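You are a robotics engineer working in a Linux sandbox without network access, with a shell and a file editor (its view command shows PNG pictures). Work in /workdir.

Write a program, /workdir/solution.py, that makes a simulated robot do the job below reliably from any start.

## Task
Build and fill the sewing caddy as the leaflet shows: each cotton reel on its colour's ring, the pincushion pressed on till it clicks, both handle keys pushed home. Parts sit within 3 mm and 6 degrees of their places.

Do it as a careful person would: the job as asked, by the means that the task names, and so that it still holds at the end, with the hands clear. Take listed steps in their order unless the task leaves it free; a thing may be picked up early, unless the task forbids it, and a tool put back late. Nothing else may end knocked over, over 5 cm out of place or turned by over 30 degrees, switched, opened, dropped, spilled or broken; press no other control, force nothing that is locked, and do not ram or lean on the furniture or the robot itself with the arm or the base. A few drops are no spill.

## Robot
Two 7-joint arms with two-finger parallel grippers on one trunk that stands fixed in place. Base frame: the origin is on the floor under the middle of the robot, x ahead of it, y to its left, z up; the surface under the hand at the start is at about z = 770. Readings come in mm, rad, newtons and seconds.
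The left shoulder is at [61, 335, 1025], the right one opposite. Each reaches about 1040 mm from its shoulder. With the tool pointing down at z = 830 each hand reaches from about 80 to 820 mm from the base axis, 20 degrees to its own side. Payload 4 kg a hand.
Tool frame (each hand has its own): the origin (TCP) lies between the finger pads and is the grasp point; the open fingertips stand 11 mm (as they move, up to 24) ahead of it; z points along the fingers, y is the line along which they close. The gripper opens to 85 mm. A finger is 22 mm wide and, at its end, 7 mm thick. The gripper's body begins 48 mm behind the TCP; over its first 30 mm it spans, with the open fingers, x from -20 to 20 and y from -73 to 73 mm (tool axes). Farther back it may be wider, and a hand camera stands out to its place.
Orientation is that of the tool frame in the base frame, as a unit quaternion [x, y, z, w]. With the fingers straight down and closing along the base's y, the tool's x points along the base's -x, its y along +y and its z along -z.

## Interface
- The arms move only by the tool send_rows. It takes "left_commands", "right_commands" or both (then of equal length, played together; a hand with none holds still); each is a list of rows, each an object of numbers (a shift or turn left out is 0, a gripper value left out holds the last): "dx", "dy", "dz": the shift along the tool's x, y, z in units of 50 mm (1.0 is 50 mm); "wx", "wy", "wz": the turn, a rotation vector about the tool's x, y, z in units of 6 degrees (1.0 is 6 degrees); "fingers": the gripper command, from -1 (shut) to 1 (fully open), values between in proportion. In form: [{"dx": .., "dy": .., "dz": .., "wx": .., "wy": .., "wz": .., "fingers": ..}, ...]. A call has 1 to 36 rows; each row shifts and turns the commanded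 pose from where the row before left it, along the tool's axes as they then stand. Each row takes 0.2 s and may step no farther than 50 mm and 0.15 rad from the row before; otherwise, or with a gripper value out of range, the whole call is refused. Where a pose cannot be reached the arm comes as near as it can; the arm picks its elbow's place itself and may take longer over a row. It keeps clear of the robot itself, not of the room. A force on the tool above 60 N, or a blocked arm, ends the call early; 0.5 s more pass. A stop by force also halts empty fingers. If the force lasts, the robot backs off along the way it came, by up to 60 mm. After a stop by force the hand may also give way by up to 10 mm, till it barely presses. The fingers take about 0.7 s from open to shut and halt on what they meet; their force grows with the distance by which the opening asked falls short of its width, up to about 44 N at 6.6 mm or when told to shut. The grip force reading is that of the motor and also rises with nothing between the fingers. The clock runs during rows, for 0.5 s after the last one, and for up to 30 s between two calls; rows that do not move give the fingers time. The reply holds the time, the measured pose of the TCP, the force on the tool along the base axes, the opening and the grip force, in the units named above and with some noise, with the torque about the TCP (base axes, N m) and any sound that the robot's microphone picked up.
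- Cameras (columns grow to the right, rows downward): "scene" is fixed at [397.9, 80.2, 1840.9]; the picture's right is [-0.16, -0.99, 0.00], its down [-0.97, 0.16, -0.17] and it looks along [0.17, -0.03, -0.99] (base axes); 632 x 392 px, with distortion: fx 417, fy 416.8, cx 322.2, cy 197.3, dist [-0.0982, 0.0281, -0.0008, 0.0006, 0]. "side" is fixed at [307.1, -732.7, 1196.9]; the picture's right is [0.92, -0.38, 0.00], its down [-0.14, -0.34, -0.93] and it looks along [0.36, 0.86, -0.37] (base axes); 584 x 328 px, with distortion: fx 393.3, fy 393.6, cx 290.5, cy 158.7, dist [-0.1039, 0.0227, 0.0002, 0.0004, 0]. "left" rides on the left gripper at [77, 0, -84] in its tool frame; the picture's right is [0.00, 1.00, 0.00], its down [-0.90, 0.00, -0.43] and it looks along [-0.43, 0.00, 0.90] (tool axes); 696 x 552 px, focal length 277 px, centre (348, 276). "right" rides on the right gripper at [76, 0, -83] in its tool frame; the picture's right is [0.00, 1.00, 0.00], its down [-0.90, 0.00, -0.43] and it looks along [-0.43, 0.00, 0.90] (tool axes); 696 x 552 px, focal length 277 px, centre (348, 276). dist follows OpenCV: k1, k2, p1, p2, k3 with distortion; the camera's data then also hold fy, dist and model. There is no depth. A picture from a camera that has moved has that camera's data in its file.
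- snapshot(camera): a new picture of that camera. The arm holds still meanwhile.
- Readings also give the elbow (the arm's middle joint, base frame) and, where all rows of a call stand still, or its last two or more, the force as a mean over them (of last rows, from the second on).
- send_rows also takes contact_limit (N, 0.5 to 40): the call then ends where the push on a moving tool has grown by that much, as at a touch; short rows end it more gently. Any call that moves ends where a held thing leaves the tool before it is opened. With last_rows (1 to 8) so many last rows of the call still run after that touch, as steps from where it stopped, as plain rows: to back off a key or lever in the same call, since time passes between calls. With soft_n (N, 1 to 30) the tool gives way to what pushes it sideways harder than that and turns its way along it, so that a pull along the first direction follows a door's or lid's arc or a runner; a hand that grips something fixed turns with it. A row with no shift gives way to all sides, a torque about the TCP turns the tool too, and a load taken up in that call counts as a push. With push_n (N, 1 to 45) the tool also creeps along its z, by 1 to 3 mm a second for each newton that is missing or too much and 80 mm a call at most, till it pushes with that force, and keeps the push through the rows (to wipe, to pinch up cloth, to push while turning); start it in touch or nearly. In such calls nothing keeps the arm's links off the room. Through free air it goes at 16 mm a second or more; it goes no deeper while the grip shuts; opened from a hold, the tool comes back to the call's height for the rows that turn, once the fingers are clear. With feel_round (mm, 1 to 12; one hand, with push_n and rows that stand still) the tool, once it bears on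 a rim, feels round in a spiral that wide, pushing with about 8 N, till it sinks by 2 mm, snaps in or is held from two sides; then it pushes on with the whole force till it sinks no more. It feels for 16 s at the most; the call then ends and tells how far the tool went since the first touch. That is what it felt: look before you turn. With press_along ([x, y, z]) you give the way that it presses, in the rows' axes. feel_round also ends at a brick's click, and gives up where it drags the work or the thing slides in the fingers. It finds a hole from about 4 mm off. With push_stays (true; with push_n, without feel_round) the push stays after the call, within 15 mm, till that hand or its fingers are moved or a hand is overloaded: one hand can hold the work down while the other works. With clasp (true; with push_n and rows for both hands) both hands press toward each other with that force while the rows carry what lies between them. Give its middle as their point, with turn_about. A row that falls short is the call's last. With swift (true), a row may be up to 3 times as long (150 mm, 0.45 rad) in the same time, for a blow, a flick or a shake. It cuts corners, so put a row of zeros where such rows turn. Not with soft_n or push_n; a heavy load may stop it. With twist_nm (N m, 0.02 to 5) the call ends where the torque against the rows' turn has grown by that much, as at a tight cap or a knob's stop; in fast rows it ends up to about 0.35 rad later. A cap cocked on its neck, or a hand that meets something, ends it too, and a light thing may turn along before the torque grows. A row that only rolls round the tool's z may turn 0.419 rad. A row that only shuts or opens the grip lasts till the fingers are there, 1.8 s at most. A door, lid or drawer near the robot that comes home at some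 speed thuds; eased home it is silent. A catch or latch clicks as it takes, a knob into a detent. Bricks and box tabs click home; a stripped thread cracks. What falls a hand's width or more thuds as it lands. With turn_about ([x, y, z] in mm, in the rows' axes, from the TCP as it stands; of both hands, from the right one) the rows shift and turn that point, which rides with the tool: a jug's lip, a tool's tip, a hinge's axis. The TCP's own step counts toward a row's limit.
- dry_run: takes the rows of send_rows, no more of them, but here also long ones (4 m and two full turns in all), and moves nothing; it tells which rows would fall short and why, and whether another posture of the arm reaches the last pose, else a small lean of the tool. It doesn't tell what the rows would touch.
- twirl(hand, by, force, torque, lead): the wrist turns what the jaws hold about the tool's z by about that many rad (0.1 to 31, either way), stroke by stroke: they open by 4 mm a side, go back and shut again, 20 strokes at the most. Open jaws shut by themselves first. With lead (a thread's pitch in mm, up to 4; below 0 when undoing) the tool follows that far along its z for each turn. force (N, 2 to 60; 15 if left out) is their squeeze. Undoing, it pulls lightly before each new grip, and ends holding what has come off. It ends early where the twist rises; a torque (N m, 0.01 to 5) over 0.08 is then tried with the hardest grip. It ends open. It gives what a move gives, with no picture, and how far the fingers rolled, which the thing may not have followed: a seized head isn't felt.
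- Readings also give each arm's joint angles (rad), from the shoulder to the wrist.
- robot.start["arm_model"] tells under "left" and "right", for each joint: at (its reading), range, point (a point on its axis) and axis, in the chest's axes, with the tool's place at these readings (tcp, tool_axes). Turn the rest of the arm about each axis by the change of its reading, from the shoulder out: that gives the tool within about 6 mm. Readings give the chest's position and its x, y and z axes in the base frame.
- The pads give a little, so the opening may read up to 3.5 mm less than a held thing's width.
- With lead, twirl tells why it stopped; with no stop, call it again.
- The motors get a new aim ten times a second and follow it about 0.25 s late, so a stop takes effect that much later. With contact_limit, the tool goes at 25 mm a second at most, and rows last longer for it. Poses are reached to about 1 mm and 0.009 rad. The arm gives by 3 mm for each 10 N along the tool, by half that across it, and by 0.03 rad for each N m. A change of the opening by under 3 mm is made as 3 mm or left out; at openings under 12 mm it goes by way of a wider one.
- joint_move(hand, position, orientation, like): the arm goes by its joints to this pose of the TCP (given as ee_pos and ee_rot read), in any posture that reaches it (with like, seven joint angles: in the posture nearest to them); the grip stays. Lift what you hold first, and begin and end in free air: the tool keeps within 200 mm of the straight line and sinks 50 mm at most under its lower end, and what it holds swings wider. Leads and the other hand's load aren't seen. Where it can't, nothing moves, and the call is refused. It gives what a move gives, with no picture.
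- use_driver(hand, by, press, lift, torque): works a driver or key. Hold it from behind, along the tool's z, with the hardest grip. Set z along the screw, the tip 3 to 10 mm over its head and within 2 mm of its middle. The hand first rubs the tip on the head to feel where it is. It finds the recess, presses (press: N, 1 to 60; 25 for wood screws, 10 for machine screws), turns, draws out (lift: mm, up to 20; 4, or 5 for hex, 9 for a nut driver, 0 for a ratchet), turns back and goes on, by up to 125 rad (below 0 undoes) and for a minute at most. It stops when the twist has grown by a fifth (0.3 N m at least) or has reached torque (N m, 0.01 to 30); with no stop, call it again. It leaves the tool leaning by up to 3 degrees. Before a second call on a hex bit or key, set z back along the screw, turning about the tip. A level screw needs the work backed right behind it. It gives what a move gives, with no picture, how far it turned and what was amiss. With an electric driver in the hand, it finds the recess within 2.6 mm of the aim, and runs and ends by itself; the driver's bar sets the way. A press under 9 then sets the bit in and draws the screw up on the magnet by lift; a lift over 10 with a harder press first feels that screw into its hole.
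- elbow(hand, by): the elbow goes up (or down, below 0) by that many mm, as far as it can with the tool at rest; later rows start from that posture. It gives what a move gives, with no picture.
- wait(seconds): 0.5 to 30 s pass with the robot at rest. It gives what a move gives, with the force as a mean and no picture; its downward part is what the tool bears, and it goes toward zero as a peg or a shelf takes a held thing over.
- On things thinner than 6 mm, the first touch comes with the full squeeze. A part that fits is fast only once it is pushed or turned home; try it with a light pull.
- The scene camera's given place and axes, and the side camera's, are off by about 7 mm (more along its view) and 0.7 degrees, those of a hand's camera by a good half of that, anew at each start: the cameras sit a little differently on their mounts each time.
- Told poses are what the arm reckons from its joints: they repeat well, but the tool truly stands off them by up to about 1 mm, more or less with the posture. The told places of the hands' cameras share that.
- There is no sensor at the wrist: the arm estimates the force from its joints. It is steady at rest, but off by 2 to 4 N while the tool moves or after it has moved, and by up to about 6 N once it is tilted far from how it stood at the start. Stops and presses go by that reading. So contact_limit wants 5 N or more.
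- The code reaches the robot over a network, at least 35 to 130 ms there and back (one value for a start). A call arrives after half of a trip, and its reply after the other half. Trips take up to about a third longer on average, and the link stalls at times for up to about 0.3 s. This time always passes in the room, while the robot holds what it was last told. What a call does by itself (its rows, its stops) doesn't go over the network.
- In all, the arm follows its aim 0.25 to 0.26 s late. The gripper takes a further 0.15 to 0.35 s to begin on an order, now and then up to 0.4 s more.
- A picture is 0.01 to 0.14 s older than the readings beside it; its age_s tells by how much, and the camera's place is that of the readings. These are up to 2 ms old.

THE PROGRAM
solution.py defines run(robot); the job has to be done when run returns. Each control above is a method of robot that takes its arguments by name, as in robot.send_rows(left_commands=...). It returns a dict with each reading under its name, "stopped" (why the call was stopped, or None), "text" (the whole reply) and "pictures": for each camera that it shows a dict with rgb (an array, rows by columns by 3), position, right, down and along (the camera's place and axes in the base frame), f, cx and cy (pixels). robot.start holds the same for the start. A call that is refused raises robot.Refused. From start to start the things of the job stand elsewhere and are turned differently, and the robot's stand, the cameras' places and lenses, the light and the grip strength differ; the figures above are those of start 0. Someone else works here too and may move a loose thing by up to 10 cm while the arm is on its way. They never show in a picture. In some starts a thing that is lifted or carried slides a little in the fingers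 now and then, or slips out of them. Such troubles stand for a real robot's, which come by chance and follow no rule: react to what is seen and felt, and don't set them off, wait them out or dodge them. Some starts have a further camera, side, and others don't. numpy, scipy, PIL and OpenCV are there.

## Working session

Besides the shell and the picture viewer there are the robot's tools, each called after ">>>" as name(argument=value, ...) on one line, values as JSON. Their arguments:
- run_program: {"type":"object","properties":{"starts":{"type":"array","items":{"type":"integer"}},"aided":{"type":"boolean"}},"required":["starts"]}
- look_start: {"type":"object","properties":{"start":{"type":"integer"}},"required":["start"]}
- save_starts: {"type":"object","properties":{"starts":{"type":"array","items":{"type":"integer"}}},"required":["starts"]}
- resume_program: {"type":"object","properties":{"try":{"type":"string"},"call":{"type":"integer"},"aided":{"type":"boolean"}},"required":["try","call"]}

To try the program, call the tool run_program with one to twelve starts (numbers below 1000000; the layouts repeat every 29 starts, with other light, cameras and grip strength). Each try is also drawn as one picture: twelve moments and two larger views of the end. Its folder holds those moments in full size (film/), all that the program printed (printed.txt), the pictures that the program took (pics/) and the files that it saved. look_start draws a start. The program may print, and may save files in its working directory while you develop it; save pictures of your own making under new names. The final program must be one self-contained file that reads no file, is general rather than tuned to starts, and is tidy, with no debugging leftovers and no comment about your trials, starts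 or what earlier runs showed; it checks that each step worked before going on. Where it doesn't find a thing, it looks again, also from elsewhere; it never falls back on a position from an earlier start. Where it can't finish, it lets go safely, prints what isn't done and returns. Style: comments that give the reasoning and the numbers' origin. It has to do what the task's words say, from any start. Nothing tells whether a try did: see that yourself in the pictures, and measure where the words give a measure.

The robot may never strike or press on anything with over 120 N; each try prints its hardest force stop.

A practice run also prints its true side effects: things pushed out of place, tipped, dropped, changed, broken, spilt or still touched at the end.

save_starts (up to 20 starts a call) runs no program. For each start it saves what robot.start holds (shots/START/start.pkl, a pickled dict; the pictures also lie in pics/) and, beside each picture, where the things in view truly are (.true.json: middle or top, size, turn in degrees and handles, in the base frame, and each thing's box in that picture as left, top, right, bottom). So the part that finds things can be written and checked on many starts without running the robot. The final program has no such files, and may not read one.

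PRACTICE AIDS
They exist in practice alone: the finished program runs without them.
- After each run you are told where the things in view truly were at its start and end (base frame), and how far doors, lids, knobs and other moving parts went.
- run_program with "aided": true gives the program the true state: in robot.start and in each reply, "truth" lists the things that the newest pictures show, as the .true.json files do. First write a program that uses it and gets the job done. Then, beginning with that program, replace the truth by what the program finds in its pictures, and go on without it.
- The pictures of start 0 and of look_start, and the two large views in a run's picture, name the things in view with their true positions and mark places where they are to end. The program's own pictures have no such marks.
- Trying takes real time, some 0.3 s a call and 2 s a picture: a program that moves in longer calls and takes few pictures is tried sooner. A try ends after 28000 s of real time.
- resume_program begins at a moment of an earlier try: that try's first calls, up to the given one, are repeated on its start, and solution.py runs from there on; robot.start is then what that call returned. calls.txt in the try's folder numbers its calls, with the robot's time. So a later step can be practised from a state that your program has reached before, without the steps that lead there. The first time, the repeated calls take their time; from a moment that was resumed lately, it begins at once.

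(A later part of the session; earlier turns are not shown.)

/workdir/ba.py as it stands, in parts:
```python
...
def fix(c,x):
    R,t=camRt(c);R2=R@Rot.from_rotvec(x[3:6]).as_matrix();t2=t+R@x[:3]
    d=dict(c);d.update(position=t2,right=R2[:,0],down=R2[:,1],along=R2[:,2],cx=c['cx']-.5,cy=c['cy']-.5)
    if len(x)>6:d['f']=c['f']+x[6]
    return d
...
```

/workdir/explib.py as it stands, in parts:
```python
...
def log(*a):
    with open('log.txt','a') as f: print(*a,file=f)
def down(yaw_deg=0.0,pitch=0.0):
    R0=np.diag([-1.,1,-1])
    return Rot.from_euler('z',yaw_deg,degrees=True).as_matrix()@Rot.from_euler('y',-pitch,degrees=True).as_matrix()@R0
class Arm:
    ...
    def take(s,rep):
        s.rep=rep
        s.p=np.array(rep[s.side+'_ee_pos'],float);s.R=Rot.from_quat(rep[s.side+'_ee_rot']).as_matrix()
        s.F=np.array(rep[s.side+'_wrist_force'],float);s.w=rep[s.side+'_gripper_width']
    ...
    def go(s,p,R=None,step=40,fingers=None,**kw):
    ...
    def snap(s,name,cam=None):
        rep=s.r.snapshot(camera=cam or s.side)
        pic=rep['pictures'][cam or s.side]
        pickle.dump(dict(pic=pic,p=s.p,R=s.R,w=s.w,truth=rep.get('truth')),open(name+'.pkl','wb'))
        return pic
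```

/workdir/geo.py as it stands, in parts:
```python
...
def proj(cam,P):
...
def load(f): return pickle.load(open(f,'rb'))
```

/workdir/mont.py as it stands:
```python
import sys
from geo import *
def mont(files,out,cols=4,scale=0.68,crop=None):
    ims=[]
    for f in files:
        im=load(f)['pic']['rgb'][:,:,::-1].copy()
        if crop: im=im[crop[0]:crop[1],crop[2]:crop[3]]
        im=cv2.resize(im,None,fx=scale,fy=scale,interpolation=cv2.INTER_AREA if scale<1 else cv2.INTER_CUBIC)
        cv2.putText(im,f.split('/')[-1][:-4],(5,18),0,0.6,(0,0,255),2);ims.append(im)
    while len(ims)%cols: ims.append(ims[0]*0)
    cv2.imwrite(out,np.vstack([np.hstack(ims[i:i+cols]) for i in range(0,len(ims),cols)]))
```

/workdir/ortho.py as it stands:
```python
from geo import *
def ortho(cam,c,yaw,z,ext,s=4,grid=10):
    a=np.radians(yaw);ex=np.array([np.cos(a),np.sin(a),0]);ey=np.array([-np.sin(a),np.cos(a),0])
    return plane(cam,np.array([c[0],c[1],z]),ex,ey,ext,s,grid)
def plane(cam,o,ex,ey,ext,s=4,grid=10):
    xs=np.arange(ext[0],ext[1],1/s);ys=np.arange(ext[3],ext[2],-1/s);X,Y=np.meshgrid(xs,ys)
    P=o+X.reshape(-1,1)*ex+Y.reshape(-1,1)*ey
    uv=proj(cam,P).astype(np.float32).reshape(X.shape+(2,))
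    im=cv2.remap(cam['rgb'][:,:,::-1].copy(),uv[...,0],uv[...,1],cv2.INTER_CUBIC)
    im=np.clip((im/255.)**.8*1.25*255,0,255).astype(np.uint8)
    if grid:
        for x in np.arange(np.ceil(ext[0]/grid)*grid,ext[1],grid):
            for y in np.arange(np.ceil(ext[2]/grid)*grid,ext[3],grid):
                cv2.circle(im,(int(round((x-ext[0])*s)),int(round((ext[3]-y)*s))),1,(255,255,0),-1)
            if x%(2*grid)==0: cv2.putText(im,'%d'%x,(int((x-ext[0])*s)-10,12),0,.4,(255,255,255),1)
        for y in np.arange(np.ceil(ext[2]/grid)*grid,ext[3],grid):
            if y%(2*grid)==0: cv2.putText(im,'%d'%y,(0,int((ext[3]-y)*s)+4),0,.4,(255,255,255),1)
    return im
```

View /workdir/tmp/a.png

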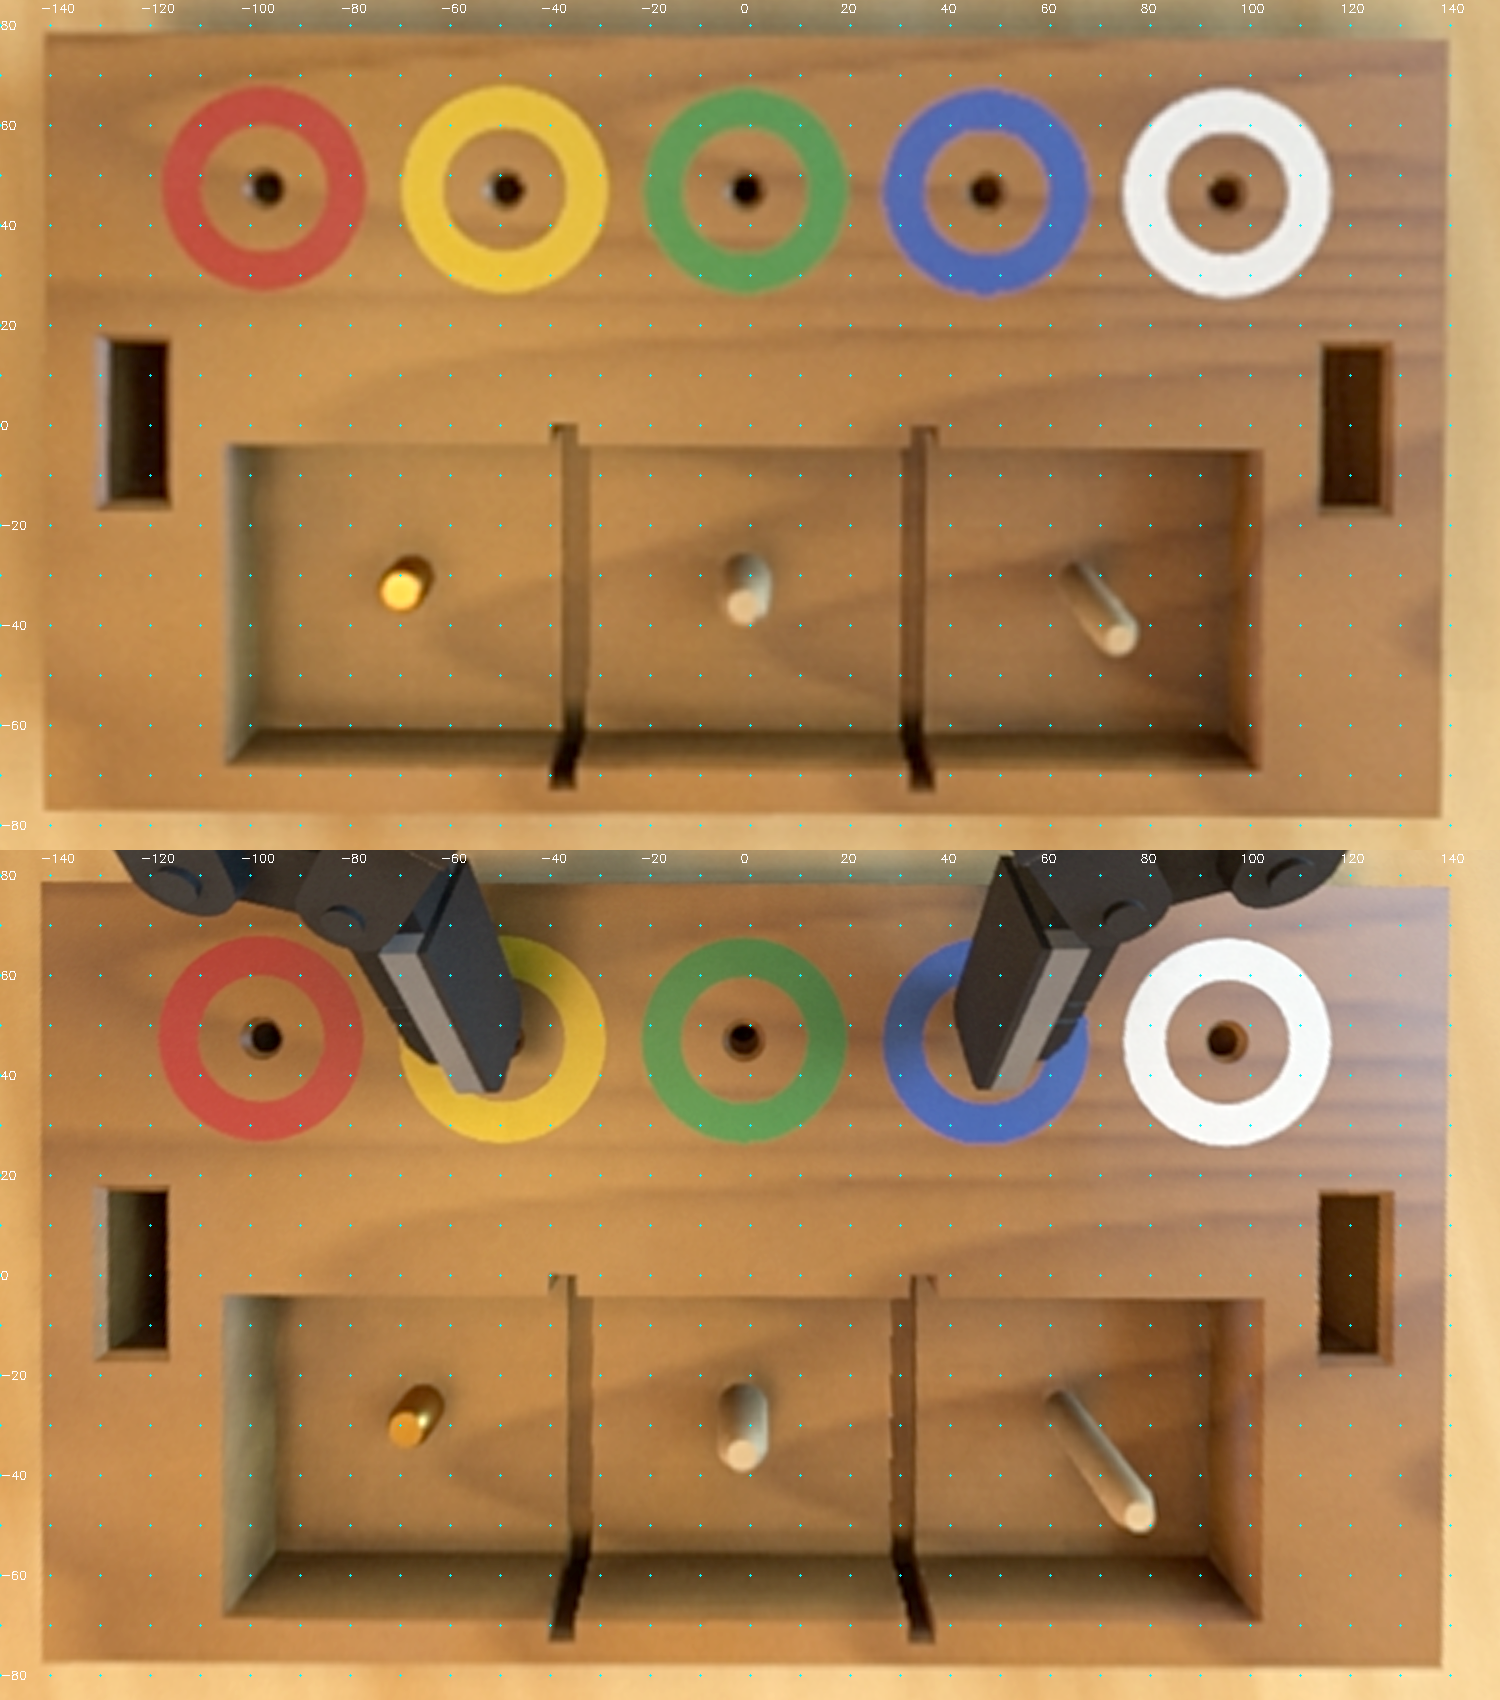

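```bash
cd /workdir; cat > ef.py <<'E'
# offline edge fitting used for measuring the kit
from geo import *
from ba import fix,camRt
from scipy.optimize import least_squares
from scipy.spatial.transform import Rotation as Rot
def lab(c):
    if 'lab' not in c:
        l=cv2.cvtColor(c['rgb'].astype(np.float32)/255,cv2.COLOR_RGB2Lab)
        c['lab']=cv2.GaussianBlur(l,(0,0),.6)
    return c['lab']
def seg(a,b,n=8,trim=.08):
    a=np.array(a,float);b=np.array(b,float);s=np.linspace(trim,1-trim,n)[:,None]
    return np.c_[a+(b-a)*s,np.tile((b-a)/np.linalg.norm(b-a),(n,1))]
def circ(x,y,z,r,n=24):
    a=np.arange(n)*2*np.pi/n
    return np.c_[x+r*np.cos(a),y+r*np.sin(a),z+0*a,-np.sin(a),np.cos(a),0*a]
def rect(x0,x1,y0,y1,z,nx=8,ny=8):
    return np.vstack([seg((x0,y0,z),(x1,y0,z),nx),seg((x0,y1,z),(x1,y1,z),nx),seg((x0,y0,z),(x0,y1,z),ny),seg((x1,y0,z),(x1,y1,z),ny)])
def flank(x,y,z0,z1,r0,r1,eye,n=8):
    d=np.array([eye[0]-x,eye[1]-y]);D=np.linalg.norm(d);a=np.arctan2(d[1],d[0]);b=np.arccos(min(.99,r0/D))
    return np.vstack([seg((x+r0*np.cos(a+s*b),y+r0*np.sin(a+s*b),z0),(x+r1*np.cos(a+s*b),y+r1*np.sin(a+s*b),z1),n) for s in(-1,1)])
def place(E,x,y,yaw,z=0):
    R=Rot.from_euler('z',yaw,degrees=True).as_matrix();return np.c_[E[:,:3]@R.T+[x,y,z],E[:,3:]@R.T]
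def measure(c,E,w,ymax=312):
    u=proj(c,E[:,:3]);t=proj(c,E[:,:3]+.1*E[:,3:])-u;t/=np.linalg.norm(t,axis=1)[:,None]+1e-9;n=np.c_[-t[:,1],t[:,0]]
    s=np.arange(-w-1,w+1.01,.25);L=lab(c);pr=0
    for o in(-1,0,1):
        q=(u[:,None]+n[:,None]*s[None,:,None]+t[:,None]*o).astype(np.float32);pr=pr+cv2.remap(L,q[...,0],q[...,1],cv2.INTER_CUBIC)/3
    g=np.linalg.norm(pr[:,4:]-pr[:,:-4],axis=2);s=s[2:-2]
    pk=(g[:,1:-1]>=g[:,2:])&(g[:,1:-1]>g[:,:-2]);sc=np.where(pk,g[:,1:-1]*np.exp(-.5*(s[1:-1]/w*1.2)**2),0);k=sc.argmax(1)+1;i=np.arange(len(k))
    a,b,cc=g[i,k-1],g[i,k],g[i,k+1];off=s[k]+.25*.5*(a-cc)/np.minimum(a-2*b+cc,-1e-6)
    ok=(sc.max(1)>1.5)&(u[:,0]>4)&(u[:,0]<691)&(u[:,1]>4)&(u[:,1]<ymax)
    return u+n*off[:,None],n,ok*np.minimum(b/8,1)
def fit(build,x,ws=(6,3,1.5,1.5),prior=None,xs=None,ymax=312):
    x=np.array(x,float)
    for w in ws:
        M=[measure(c,E,w,ymax) for c,E in build(x)]
        def res(x):
            r=[np.einsum('ij,ij->i',proj(c,E[:,:3])-q,n)*k for (c,E),(q,n,k) in zip(build(x),M)]
            return np.concatenate(r+([prior(x)] if prior else []))
        x=least_squares(res,x,loss='cauchy',f_scale=max(.25,w/6),x_scale=xs if xs is not None else 1,max_nfev=20).x
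    r=res(x);print('med',np.median(abs(r[r!=0])).round(3),(r!=0).sum())
    return x
def draw(c,E,s=4,pad=12):
    u=proj(c,E[:,:3]);lo=np.maximum(u.min(0)-pad,0).astype(int);hi=np.minimum(u.max(0)+pad,[696,552]).astype(int)
    im=cv2.resize(c['rgb'][lo[1]:hi[1],lo[0]:hi[0],::-1],None,fx=s,fy=s,interpolation=cv2.INTER_CUBIC)
    im=np.clip((im/255.)**.7*1.2*255,0,255).astype(np.uint8)
    for p in (u-lo+.5)*s-.5: cv2.circle(im,(int(round(p[0])),int(round(p[1]))),1,(255,255,0),-1)
    return im
def tile(ims,out,H=None,W=1900):
    rows=[[]];w=0
    for im in ims:
        if H: im=cv2.resize(im,None,fx=H/im.shape[0],fy=H/im.shape[0],interpolation=cv2.INTER_AREA)
        im=im[:,:W]
        if w+im.shape[1]>W: rows.append([]);w=0
        rows[-1].append(im);w+=im.shape[1]
    R=[]
    for r in rows:
        h=max(i.shape[0] for i in r);a=np.hstack([np.pad(i,((0,h-i.shape[0]),(0,0),(0,0))) for i in r]);R.append(a)
    w=max(a.shape[1] for a in R)
    cv2.imwrite(out,np.vstack([np.pad(a,((0,0),(0,w-a.shape[1]),(0,0))) for a in R]))
E
cat > m1.py <<'E'
from ef import *
D='runs/005_start0/'
def base(g):
    pitch,ry,ro,ri,px,py0,py1=g
    return np.vstack([circ(pitch*k,ry,0,r) for k in range(-2,3) for r in(ro,ri)]+[rect(-140,140,-78,78,0,20,12),rect(-px,px,py0,py1,0,14,6)])
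g0=[48,47,20.5,12.5,104,-68,-4]
out={}
for names,h0 in (('rb0 rb1 rb2 rb3 rb4 rb5 rb6 rbc0 rbc1',[0,1,-12,-.009,-.01,.003]),('lb0 lb1 lb2 lb3 lb4 lb5',[0,-2,-5,.005,0,0])):
    names=names.split();P=[load(D+n+'.pkl')['pic'] for n in names]
    for p in P: lab(p)
    def build(x): 
        E=place(base(x[11:18]),*x[7:11]);return [(fix(p,x[:7]),E) for p in P]
    x=fit(build,h0+[0,563,27,169.8,806]+g0,xs=[1,1,1,.003,.003,.003,1]+[1]*11)
    print(x[:3],np.degrees(x[3:6]),'df',x[6],'pose',x[7:11],'geo',x[11:])
    x=fit(build,np.r_[x[:6],0,x[7:]],xs=[1,1,1,.003,.003,.003,1]+[1]*11,prior=lambda x:x[6:7]*100)
    print(x[:3],np.degrees(x[3:6]),'df',x[6],'pose',x[7:11],'geo',x[11:])
    for n,p in zip(names,P):
        c=fix(p,x[:7]);y=fit(lambda y:[(c,place(base(x[11:]),*y))],x[7:11],(2,1.5));print(n,y-x[7:11])
    out[names[0][0]]=x
pickle.dump(out,open('tmp/he5.pkl','wb'))
E
python3 m1.py | grep -v '^med.* [0-9][0-9][0-9]$'
```

```text
med 0.149 2595
[  0.188   1.467 -10.899] [-0.422 -0.672  0.314] df -0.8619315942276186 pose [563.401  27.196 169.639 805.66 ] geo [ 47.999  47.06   20.498  12.303 103.8   -68.686  -4.012]
med 0.153 2596
[  0.225   1.527 -11.41 ] [-0.399 -0.677  0.309] df -0.00017225201777970844 pose [563.417  27.193 169.64  805.611] geo [ 47.984  47.041  20.492  12.301 103.759 -68.638  -4.007]
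rb0 [ 0.075  0.151 -0.027 -0.282]
rb1 [-0.284 -0.141 -0.01   0.044]
rb2 [ 0.109 -0.033 -0.031 -0.015]
rb3 [-0.014  0.082 -0.034 -0.093]
rb4 [-0.05  -0.151 -0.015 -0.119]
rb5 [-0.016  0.082  0.087  0.011]
rb6 [ 0.128 -0.079 -0.027 -0.04 ]
rbc0 [-0.165  0.057  0.085 -0.034]
rbc1 [0.003 0.071 0.049 0.093]
med 0.137 1826
[-0.115 -2.405 -4.864] [ 0.209 -0.027  0.295] df -0.07178064627916275 pose [563.701  26.574 169.489 805.287] geo [ 48.071  47.137  20.555  12.286 104.038 -68.777  -4.233]
med 0.137 1827
[-0.113 -2.387 -4.898] [ 0.214 -0.027  0.293] df -4.584798557658222e-06 pose [563.703  26.576 169.491 805.278] geo [ 48.068  47.135  20.559  12.288 104.036 -68.77   -4.226]
lb0 [ 0.037  0.005 -0.016 -0.016]
lb1 [-0.024  0.015  0.002  0.091]
lb2 [ 0.065 -0.027 -0.004 -0.041]
lb3 [-0.379 -0.309 -0.063 -0.142]
lb4 [0.079 0.204 0.062 0.16 ]
lb5 [ 0.057 -0.052  0.013 -0.055]
```

```bash
cd /workdir; cat > m2.py <<'E'
from ef import *
from ortho import *
D='runs/005_start0/';HE=load('tmp/he5.pkl')
def cam(n):
    p=load(D+n+'.pkl')['pic'];lab(p);return fix(p,HE[n[0]][:7])
def local(c,x,y,yaw,z=0):
    R=Rot.from_euler('z',yaw,degrees=True).as_matrix();d=dict(c)
    d['position']=R.T@(c['position']-[x,y,z])
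    for k in('right','down','along'): d[k]=R.T@c[k]
    return d
if __name__=='__main__':
    C=[local(cam(n),*HE['r'][7:11]) for n in 'rb1 rb2 rb3 rb4 rb5 rb6 rbc0 rbc1 rbc2'.split()]
    def post(g,c): return np.vstack([circ(g[0],g[1],g[2],g[3],16),flank(g[0],g[1],-16,g[2]-4,g[4],g[4],c['position'])])
    ims=[]
    for g in ([-70,-36,-8,3.5,4],[0,-36,2,3.2,4.5],[70,-36,14,2.2,3]):
        g=fit(lambda g:[(c,post(g,c)) for c in C],g,(5,3,1.5));print('post',g);ims+=[draw(c,post(g,c),7) for c in (C[4],C[-1])]
    def fl(g): return seg((-100,-68.7,g[0]),(100,-68.7,g[0]),20)
    print('floor',fit(lambda g:[(c,fl(g)) for c in (C[1],C[-1],C[5])],[-18],(4,2)))
    def sl(g): return np.vstack([seg((s*g[0]+t*g[1],-20,-18),(s*g[0]+t*g[1],-55,-18)) for s in(-1,1) for t in(-1,1)])
    print('slot',fit(lambda g:[(c,sl(g)) for c in C],[36,2.8],(2,1.5)))
    def mo(g): return np.vstack([rect(s*g[0]-g[1],s*g[0]+g[1],g[3]-g[2],g[3]+g[2],0,4,8) for s in(-1,1)])
    print('mort',fit(lambda g:[(c,mo(g)) for c in C],[122,7.3,17.3,0],(1.5,1.5)))
    ims.append(plane(cam('rt1'),np.array([580,-245,794.]),np.array([np.cos(np.radians(-79)),np.sin(np.radians(-79)),0]),np.array([-np.sin(np.radians(-79)),np.cos(np.radians(-79)),0]),(-125,125,-125,135),3.3))
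    ims.append(ortho(cam('lt1'),(632,379),-93,796,(-110,130,-160,160),2.8))
    tile(ims,'tmp/a.png')
E
python3 m2.py
```

```text
med 0.189 249
post [-70.908 -36.405  -8.461   3.662   3.1  ]
med 0.152 261
post [  0.17  -36.411  -0.81    3.111   5.343]
med 0.156 241
post [ 71.138 -36.398  13.999   2.633   4.18 ]
med 0.118 57
floor [-15.862]
med 0.229 264
slot [36.324  2.809]
med 0.184 301
mort [122.407   7.205  16.97   -0.5  ]
```

View /workdir/tmp/a.png

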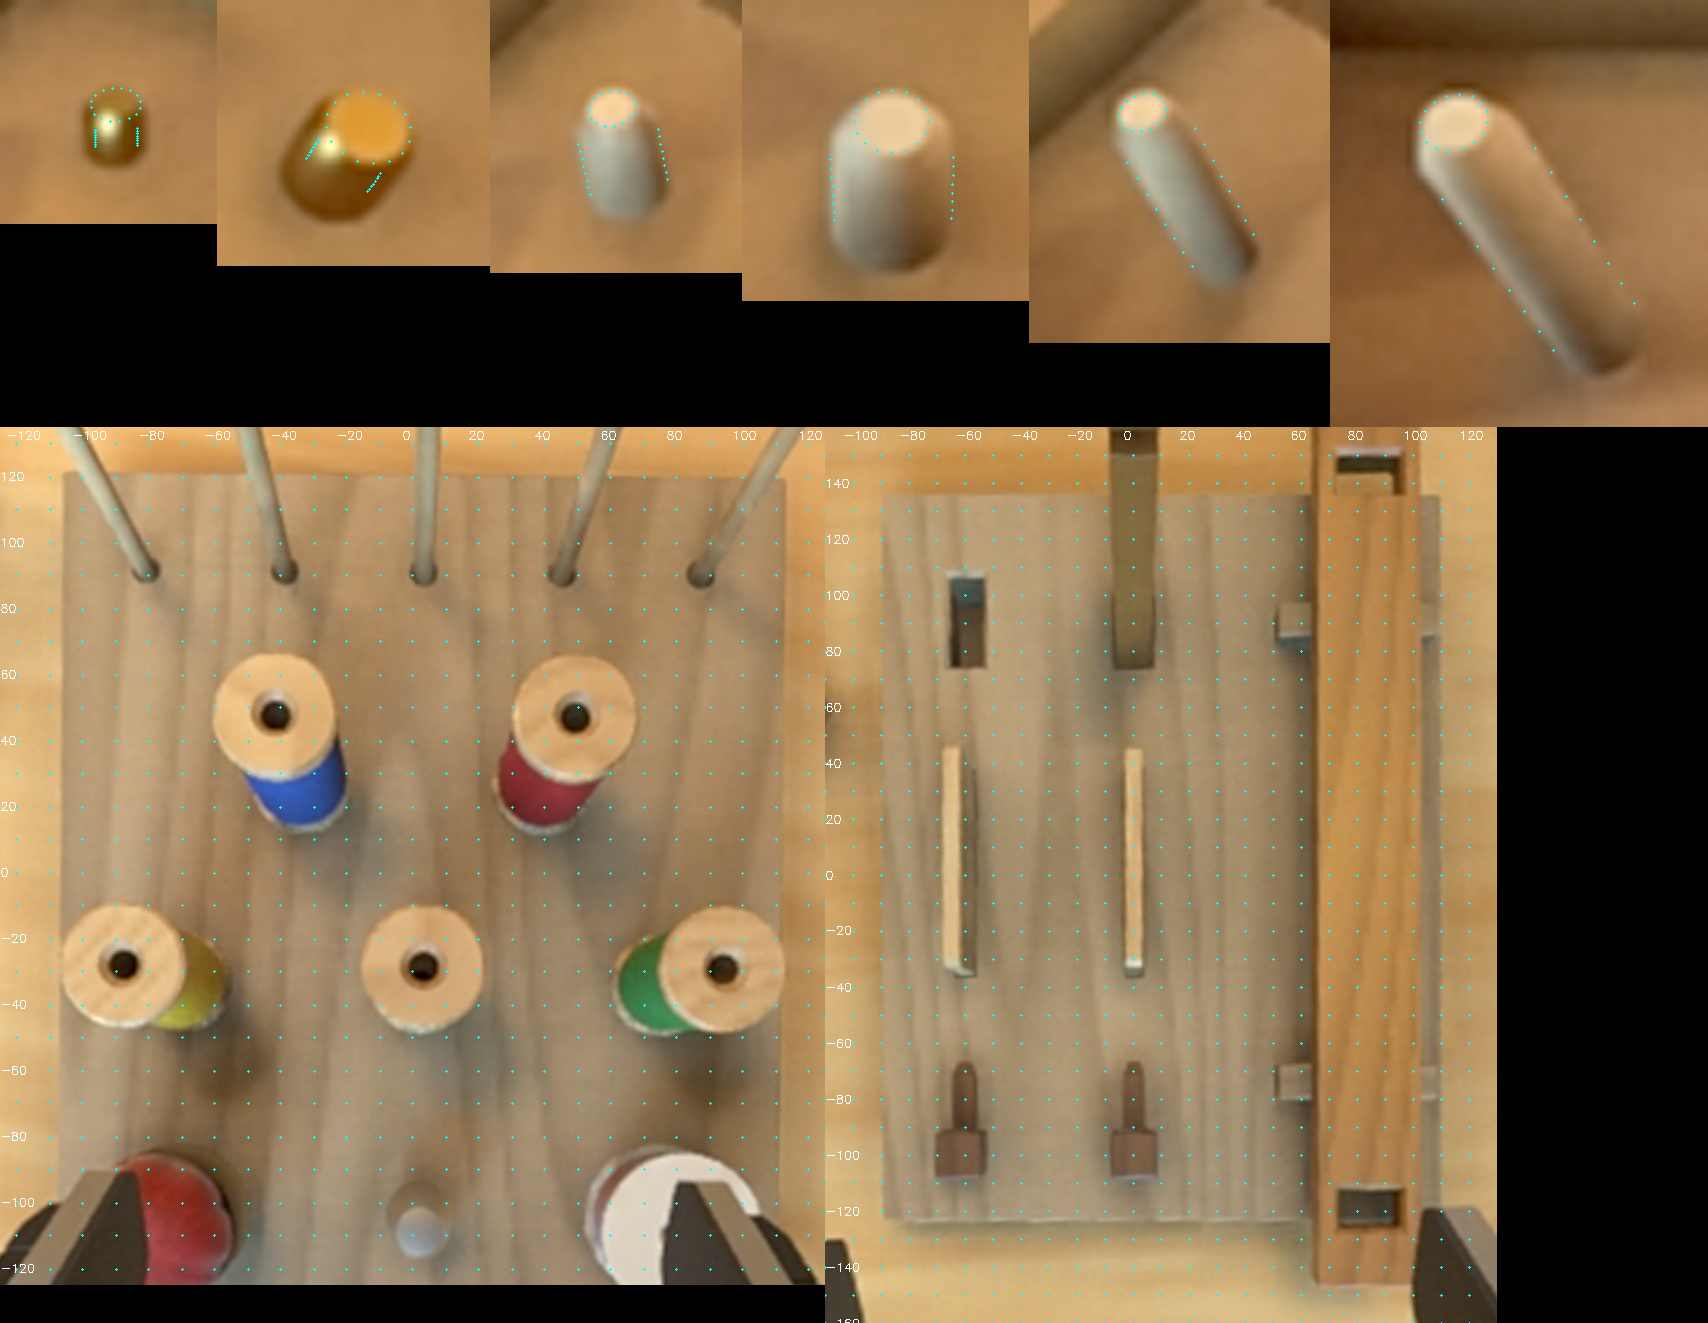

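```bash
cd /workdir; cat > m3.py <<'E'
from m2 import *
C=[cam(n) for n in 'rt0 rt1 rt2 rt3 rt4 rt5 rtc0 rtc1'.split()]
def bd(g): return place(rect(-g[4],g[4],-g[5],g[5],0,14,14),*g[:4])
c0=np.array([580,-245])+Rot.from_euler('z',-79,degrees=True).as_matrix()[:2,:2]@[2.5,-5]
g=fit(lambda g:[(c,bd(g)) for c in C],[*c0,-79.3,794,110,125],(8,4,2,1.5));print('board',g)
RP=g[:4].copy();C=[local(c,*RP) for c in C];ims=[]
def reel(g,c): return np.vstack([circ(g[0],g[1],g[2],g[3],24),circ(g[0],g[1],g[2],g[4],12)])
for p in [(-36,34),(36,34),(-72,-30),(0,-30),(72,-30)]:
    g=fit(lambda g:[(c,reel(g,c)) for c in C],[*p,52,15,4],(8,4,2));print('reel',g)
def pin(g,c): return np.vstack([flank(g[0],g[1],3,60,g[2],g[2],c['position'])])
for k in range(-2,3):
    g=fit(lambda g:[(c,pin(g,c)) for c in C],[42*k,95,3],(3,2,1.5));print('pin',g)
g=fit(lambda g:[(c,reel(g,c)) for c in C],[70,-92,28,22,5],(8,4,2));print('ribbon',g)
for n,(x,y) in dict(cush=(-70,-95),thim=(0,-95),rib=(g[0],g[1]),reel=(0,-30),pin=(0,95)).items():
    for c in (C[4],C[3] if n!='pin' else C[7]):
        d=np.array([x,y,0])-c['position'];d[2]=0;d/=np.linalg.norm(d)
        ims.append(plane(c,np.array([x,y,0.]),np.array([d[1],-d[0],0]),np.array([0,0,1.]),(-30,30,-25,75),6))
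tile(ims,'tmp/a.png')
pickle.dump(RP,open('tmp/rp.pkl','wb'))
E
python3 m3.py | grep -v ^med
```

```text
board [ 571.904 -249.196  -79.427  794.212  109.356  129.136]
reel [-35.857  34.773  49.915  15.077   3.455]
reel [35.899 34.714 50.011 15.022  3.463]
reel [-71.941 -25.164  49.835  14.827   3.432]
reel [ -0.024 -25.065  49.844  14.803   3.433]
reel [ 71.951 -25.07   49.321  15.053   3.551]
pin [-84.375  98.73    2.049]
pin [-42.044 100.122   2.962]
pin [-0.12  97.499  2.756]
pin [ 42.35  101.003   2.934]
pin [83.721 99.46   2.819]
ribbon [ 72.274 -94.978  22.325  22.23    4.547]
```

View /workdir/tmp/a.png

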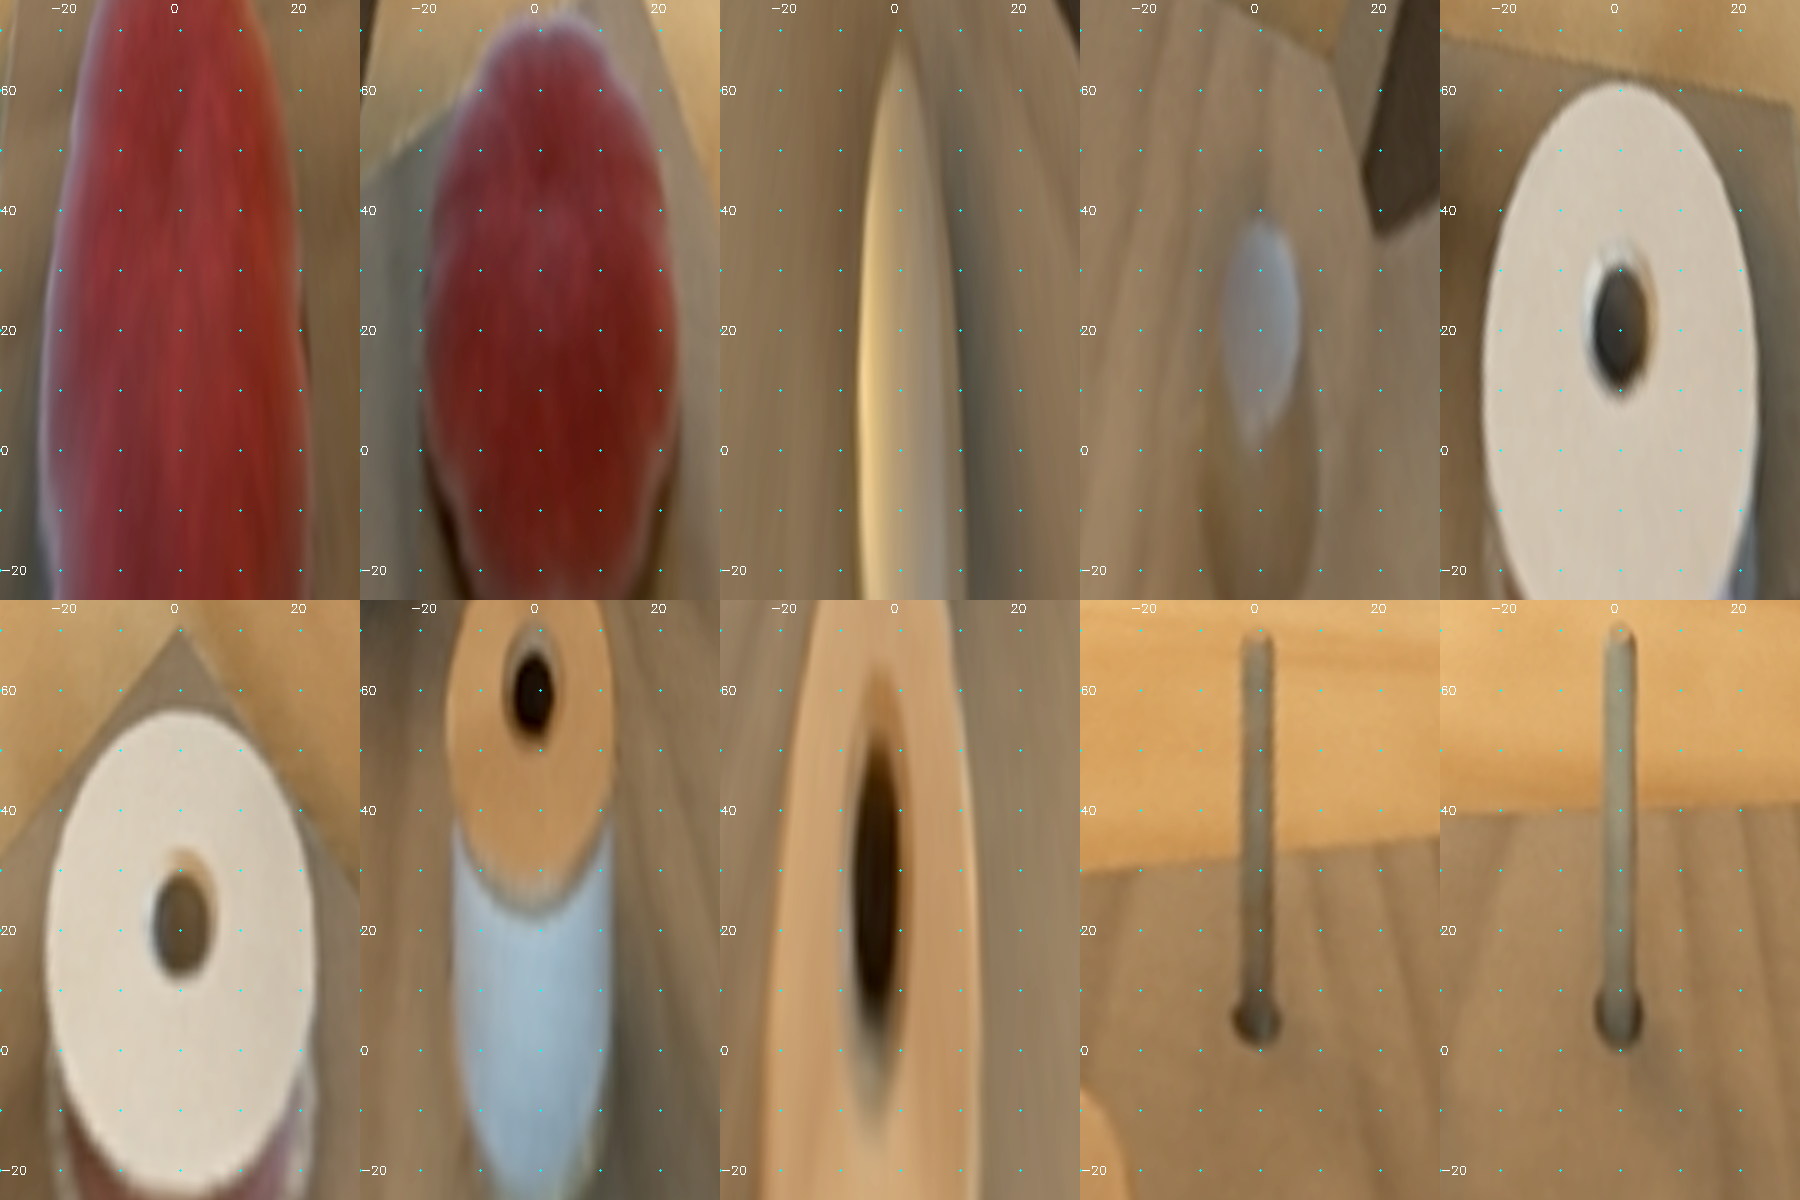

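```bash
cd /workdir; cat > m4.py <<'E'
from m2 import *
C=[cam(n) for n in 'lt0 lt1 lt2 lt3 lt4 ltc0 ltc1 ltc2 lu0 lu1 lu2'.split()]
def bd(g): return place(np.vstack([seg((-g[4],-g[5],0),(-g[4],g[5],0),20),seg((-g[4],-g[5],0),(50,-g[5],0),14),seg((-g[4],g[5],0),(50,g[5],0),14),seg((g[4],-g[5],0),(g[4],g[5],0),20)]),*g[:4])
c0=np.array([632,379])+Rot.from_euler('z',-93,degrees=True).as_matrix()[:2,:2]@[9,6]
g=fit(lambda g:[(c,bd(g)) for c in C[:8]],[*c0,-93,796,100,130],(6,4,2,1.5),prior=lambda g:(g[4:5]-100)*10);print('board',g)
LP=g[:4].copy();CW=C;C=[local(c,*LP) for c in C];ims=[]
def R(g): return place(rect(-g[4],g[4],-g[5],g[5],0,8,8),*g[:4])
for n,g in dict(div1=[-70,0,0,24,2.5,36.5],div2=[-10,0,0,24,2.5,36.5],bar=[68,0,0,22,17,148],barh1=[68,-122.4,0,22,11,7],barh2=[68,122.4,0,22,11,7],k1=[-70,-105,0,15,8,7],k2=[-10,-105,0,15,8,7],hole=[-70,85,0,0,7,17]).items():
    g=fit(lambda g:[(c,R(g)) for c in C[:8]],g,(4,2,1.5));print(n,g)
ims.append(plane(C[6],np.array([-70,-95,0.]),np.array([0,1.,0]),np.array([0,0,1.]),(-30,30,-10,35),8,5))
ims.append(plane(C[5],np.array([-10,-95,9.]),np.array([0,1.,0]),np.array([-1,0,0.]),(-30,30,-20,20),8,5))
ims.append(plane(C[6],np.array([-72.5,0,0.]),np.array([0,1.,0]),np.array([0,0,1.]),(-45,45,-10,35),8,5))
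U=[local(c,696.3,504,-114,770) for c in CW]
ims.append(plane(U[9],np.array([-6,0,0.]),np.array([0,-1.,0]),np.array([0,0,1.]),(-30,30,-10,160),5,5))
ims.append(plane(U[8],np.array([0,-16,0.]),np.array([1,0.,0]),np.array([0,0,1.]),(-30,30,-10,160),5,5))
ims.append(plane(U[1],np.array([6,0,0.]),np.array([0,1.,0]),np.array([0,0,1.]),(-30,30,-10,160),5,5))
ims.append(plane(U[3],np.array([-6,0,0.]),np.array([0,-1.,0]),np.array([0,0,1.]),(-30,30,-10,160),5,5))
ims.append(plane(C[10],np.array([-16,85,-20.]),np.array([0,-1.,0]),np.array([0,0,1.]),(-30,30,-10,160),5,5))
tile(ims,'tmp/a.png')
pickle.dump(LP,open('tmp/lp.pkl','wb'))
E
python3 m4.py | grep -v ^med
```

```text
board [637.964 368.706 -92.959 795.383  99.742 130.105]
div1 [-78.867 437.603   1.55   24.328   3.982 477.396]
div2 [ -12.721 1163.78     0.298   23.93     7.023 1203.184]
bar [ 68.256   0.56   -0.041  21.4    16.952 147.579]
barh1 [  68.146 -121.805   -0.833   20.15    10.334    6.387]
barh2 [ 67.973 121.747   0.072  21.268  10.884   6.196]
k1 [ -69.704 -104.402   -0.165   14.511    7.603    7.274]
k2 [  -9.495 -104.349   -0.194   14.079    7.698    7.247]
hole [-69.573  84.762   0.002  -0.976   6.309  16.073]
```

View /workdir/tmp/a.png

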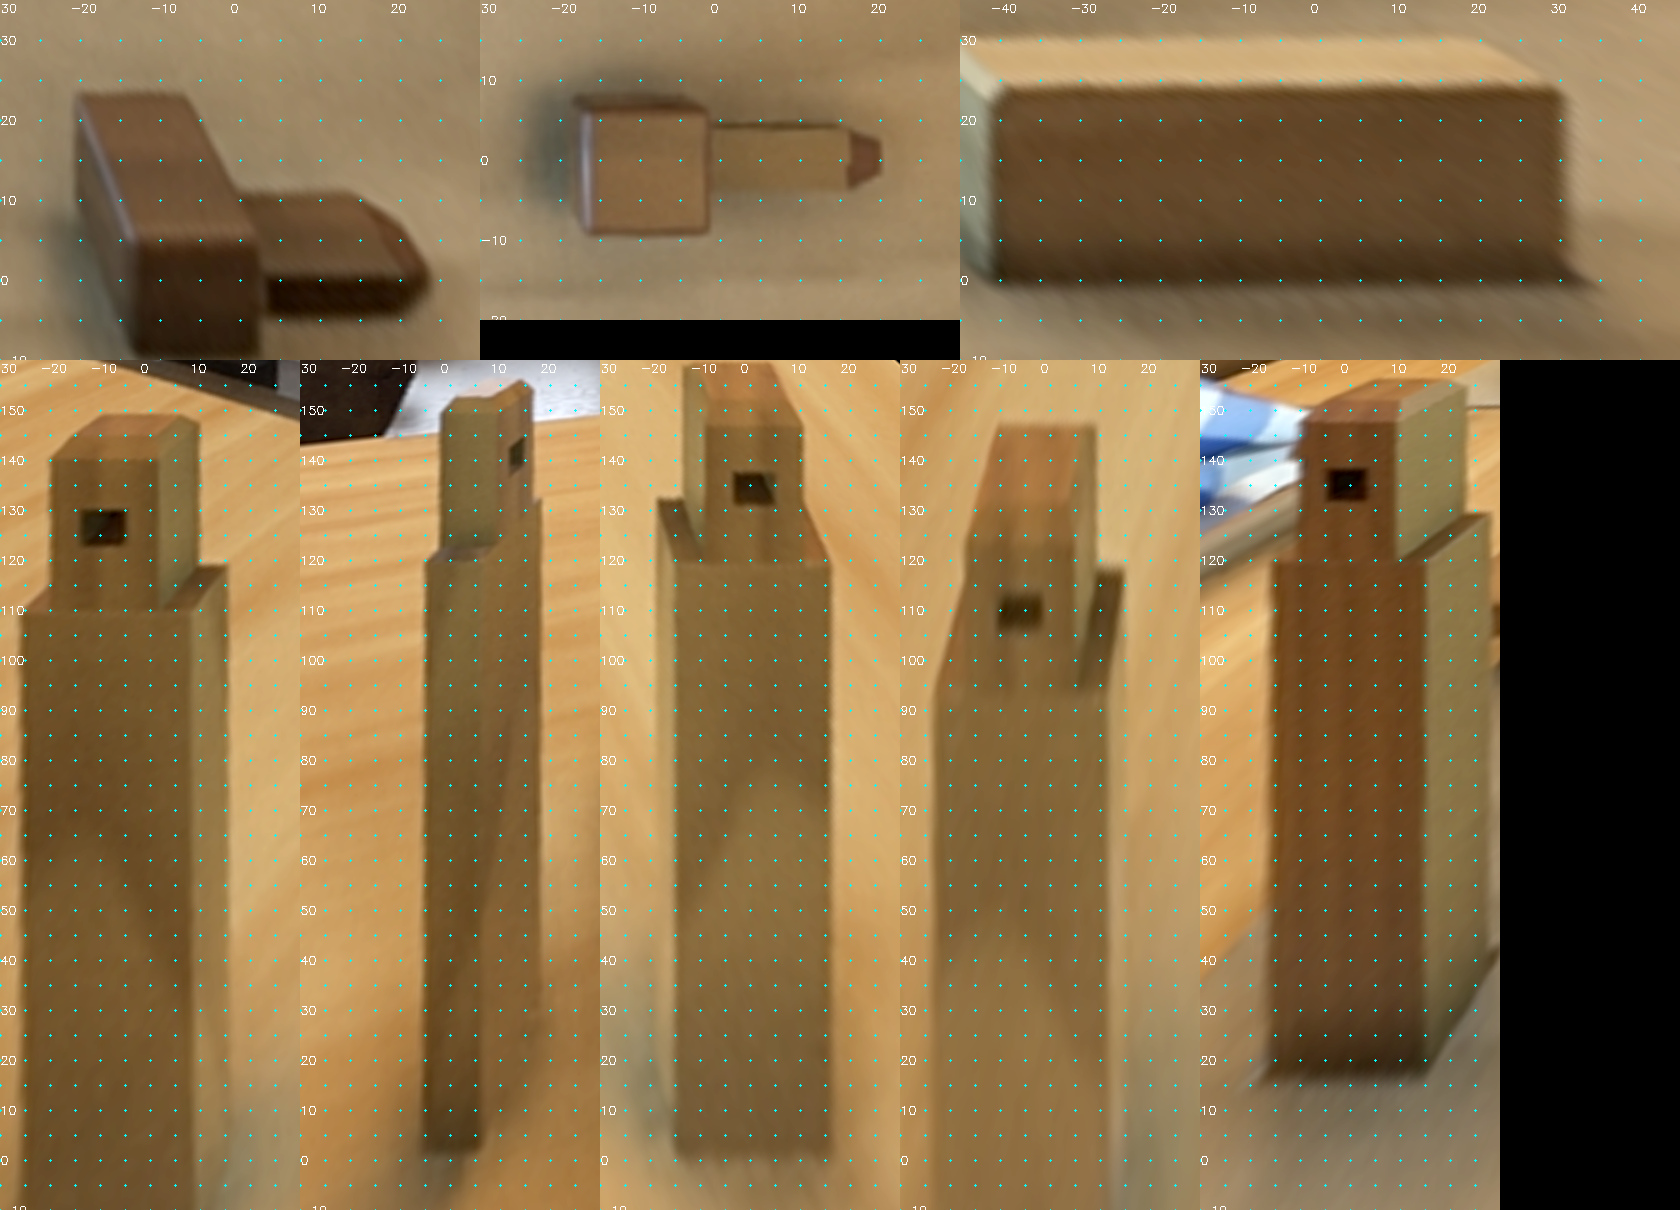

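```bash
cd /workdir
cat explib.py > solution.py; cat >> solution.py <<'E'
CAM=np.array([77,0,-84.])
def tool(head,tilt): return down(head+180,-tilt)
def fr(x,y,yaw,z):
    R=Rot.from_euler('z',yaw,degrees=True).as_matrix()
    return lambda a,b,c:R@[a,b,c]+[x,y,z]
Z=np.array([0,0,1.])
def still(A,n=2,f=None):
    r=A.r.send_rows(**{A.side+'_commands':[{} if f is None else dict(fingers=f)]*n});A.take(r)
    log('  still',f,'err',(A.p-A.cp).round(1),'F',A.F,'w',A.w,r[A.side+'_grasp_force'],r['time_s'],extra(r));return r
def extra(r): return [l for l in r['text'].split('\n') if not l.startswith(('left_','right_','chest','time_s','left joints','right joints'))]
def op(w): return w/85*2-1
def run(robot):
    L=Arm(robot,'left');Rr=Arm(robot,'right')
    BL=fr(563.7,26.57,169.49,805.28);BR=fr(563.42,27.19,169.64,805.61)
    RR=fr(571.9,-249.2,-79.43,794.2);LR=fr(637.96,368.7,-92.96,795.4)
    L.go([450,420,1050],down(90));L.go([450,350,1000],down(170));L.go([450,350,1000],tool(0,15))
    Rr.go([450,-250,1050],down(-90));Rr.go([450,-250,1000],down(-170));Rr.go([450,-250,1000],tool(0,15))
    still(Rr);still(Rr,5)
    for d in ([.5,0,0],[.5,0,0],[.5,0,0],[-.5,0,0],[-.5,0,0],[-.5,0,0],[0,.5,0],[0,.5,0],[0,.5,0],[0,-.5,0],[0,-.5,0],[0,-.5,0]):
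        Rr.go(Rr.cp+d)
    still(Rr)
    # left camera looks level at a spot in front of the robot
    S=np.array([520,0,1010.])
    RL=tool(-75,95);d=RL@np.array([-0.43+.9*.45,0,0.9+.43*.45]);d/=np.linalg.norm(d)
    L.go([450,300,1050],tool(-70,60));L.go(S-d*160-RL@CAM,RL)
    for name,xy,zg,w in (('cush',(-72,-95),14,60),('thim',(0,-95),17,40),('rib',(72,-95),17,60),('reel',(0,-25),40,48),('pin',(0,100),52,24)):
        p=RR(*xy,zg);R=tool(10.6 if name!='pin' else 10.6,10)
        Rr.go(np.r_[p[:2],920],R,fingers=op(w));Rr.snap(name+'_pre');Rr.go(p,step=20);still(Rr,2);Rr.snap(name+'_at')
        still(Rr,1,-1);still(Rr,2);Rr.snap(name+'_grip')
        Rr.go(np.r_[p[:2],940],step=20);still(Rr,3)
        Rr.go(S+Z*(15 if name!='pin' else 10),tool(100,10));Rr.snap(name+'_held');L.snap(name+'_side')
        Rr.go(S+Z*(15),tool(100,65));L.snap(name+'_under')
        Rr.go(np.r_[p[:2],940],R);Rr.go(p+Z*25,step=20);r=Rr.go(p-Z*1,contact_limit=6);log(extra(r));still(Rr,1,op(w));still(Rr,2)
        Rr.go(np.r_[p[:2],920],step=20)
E
```

```text
(no output)
```

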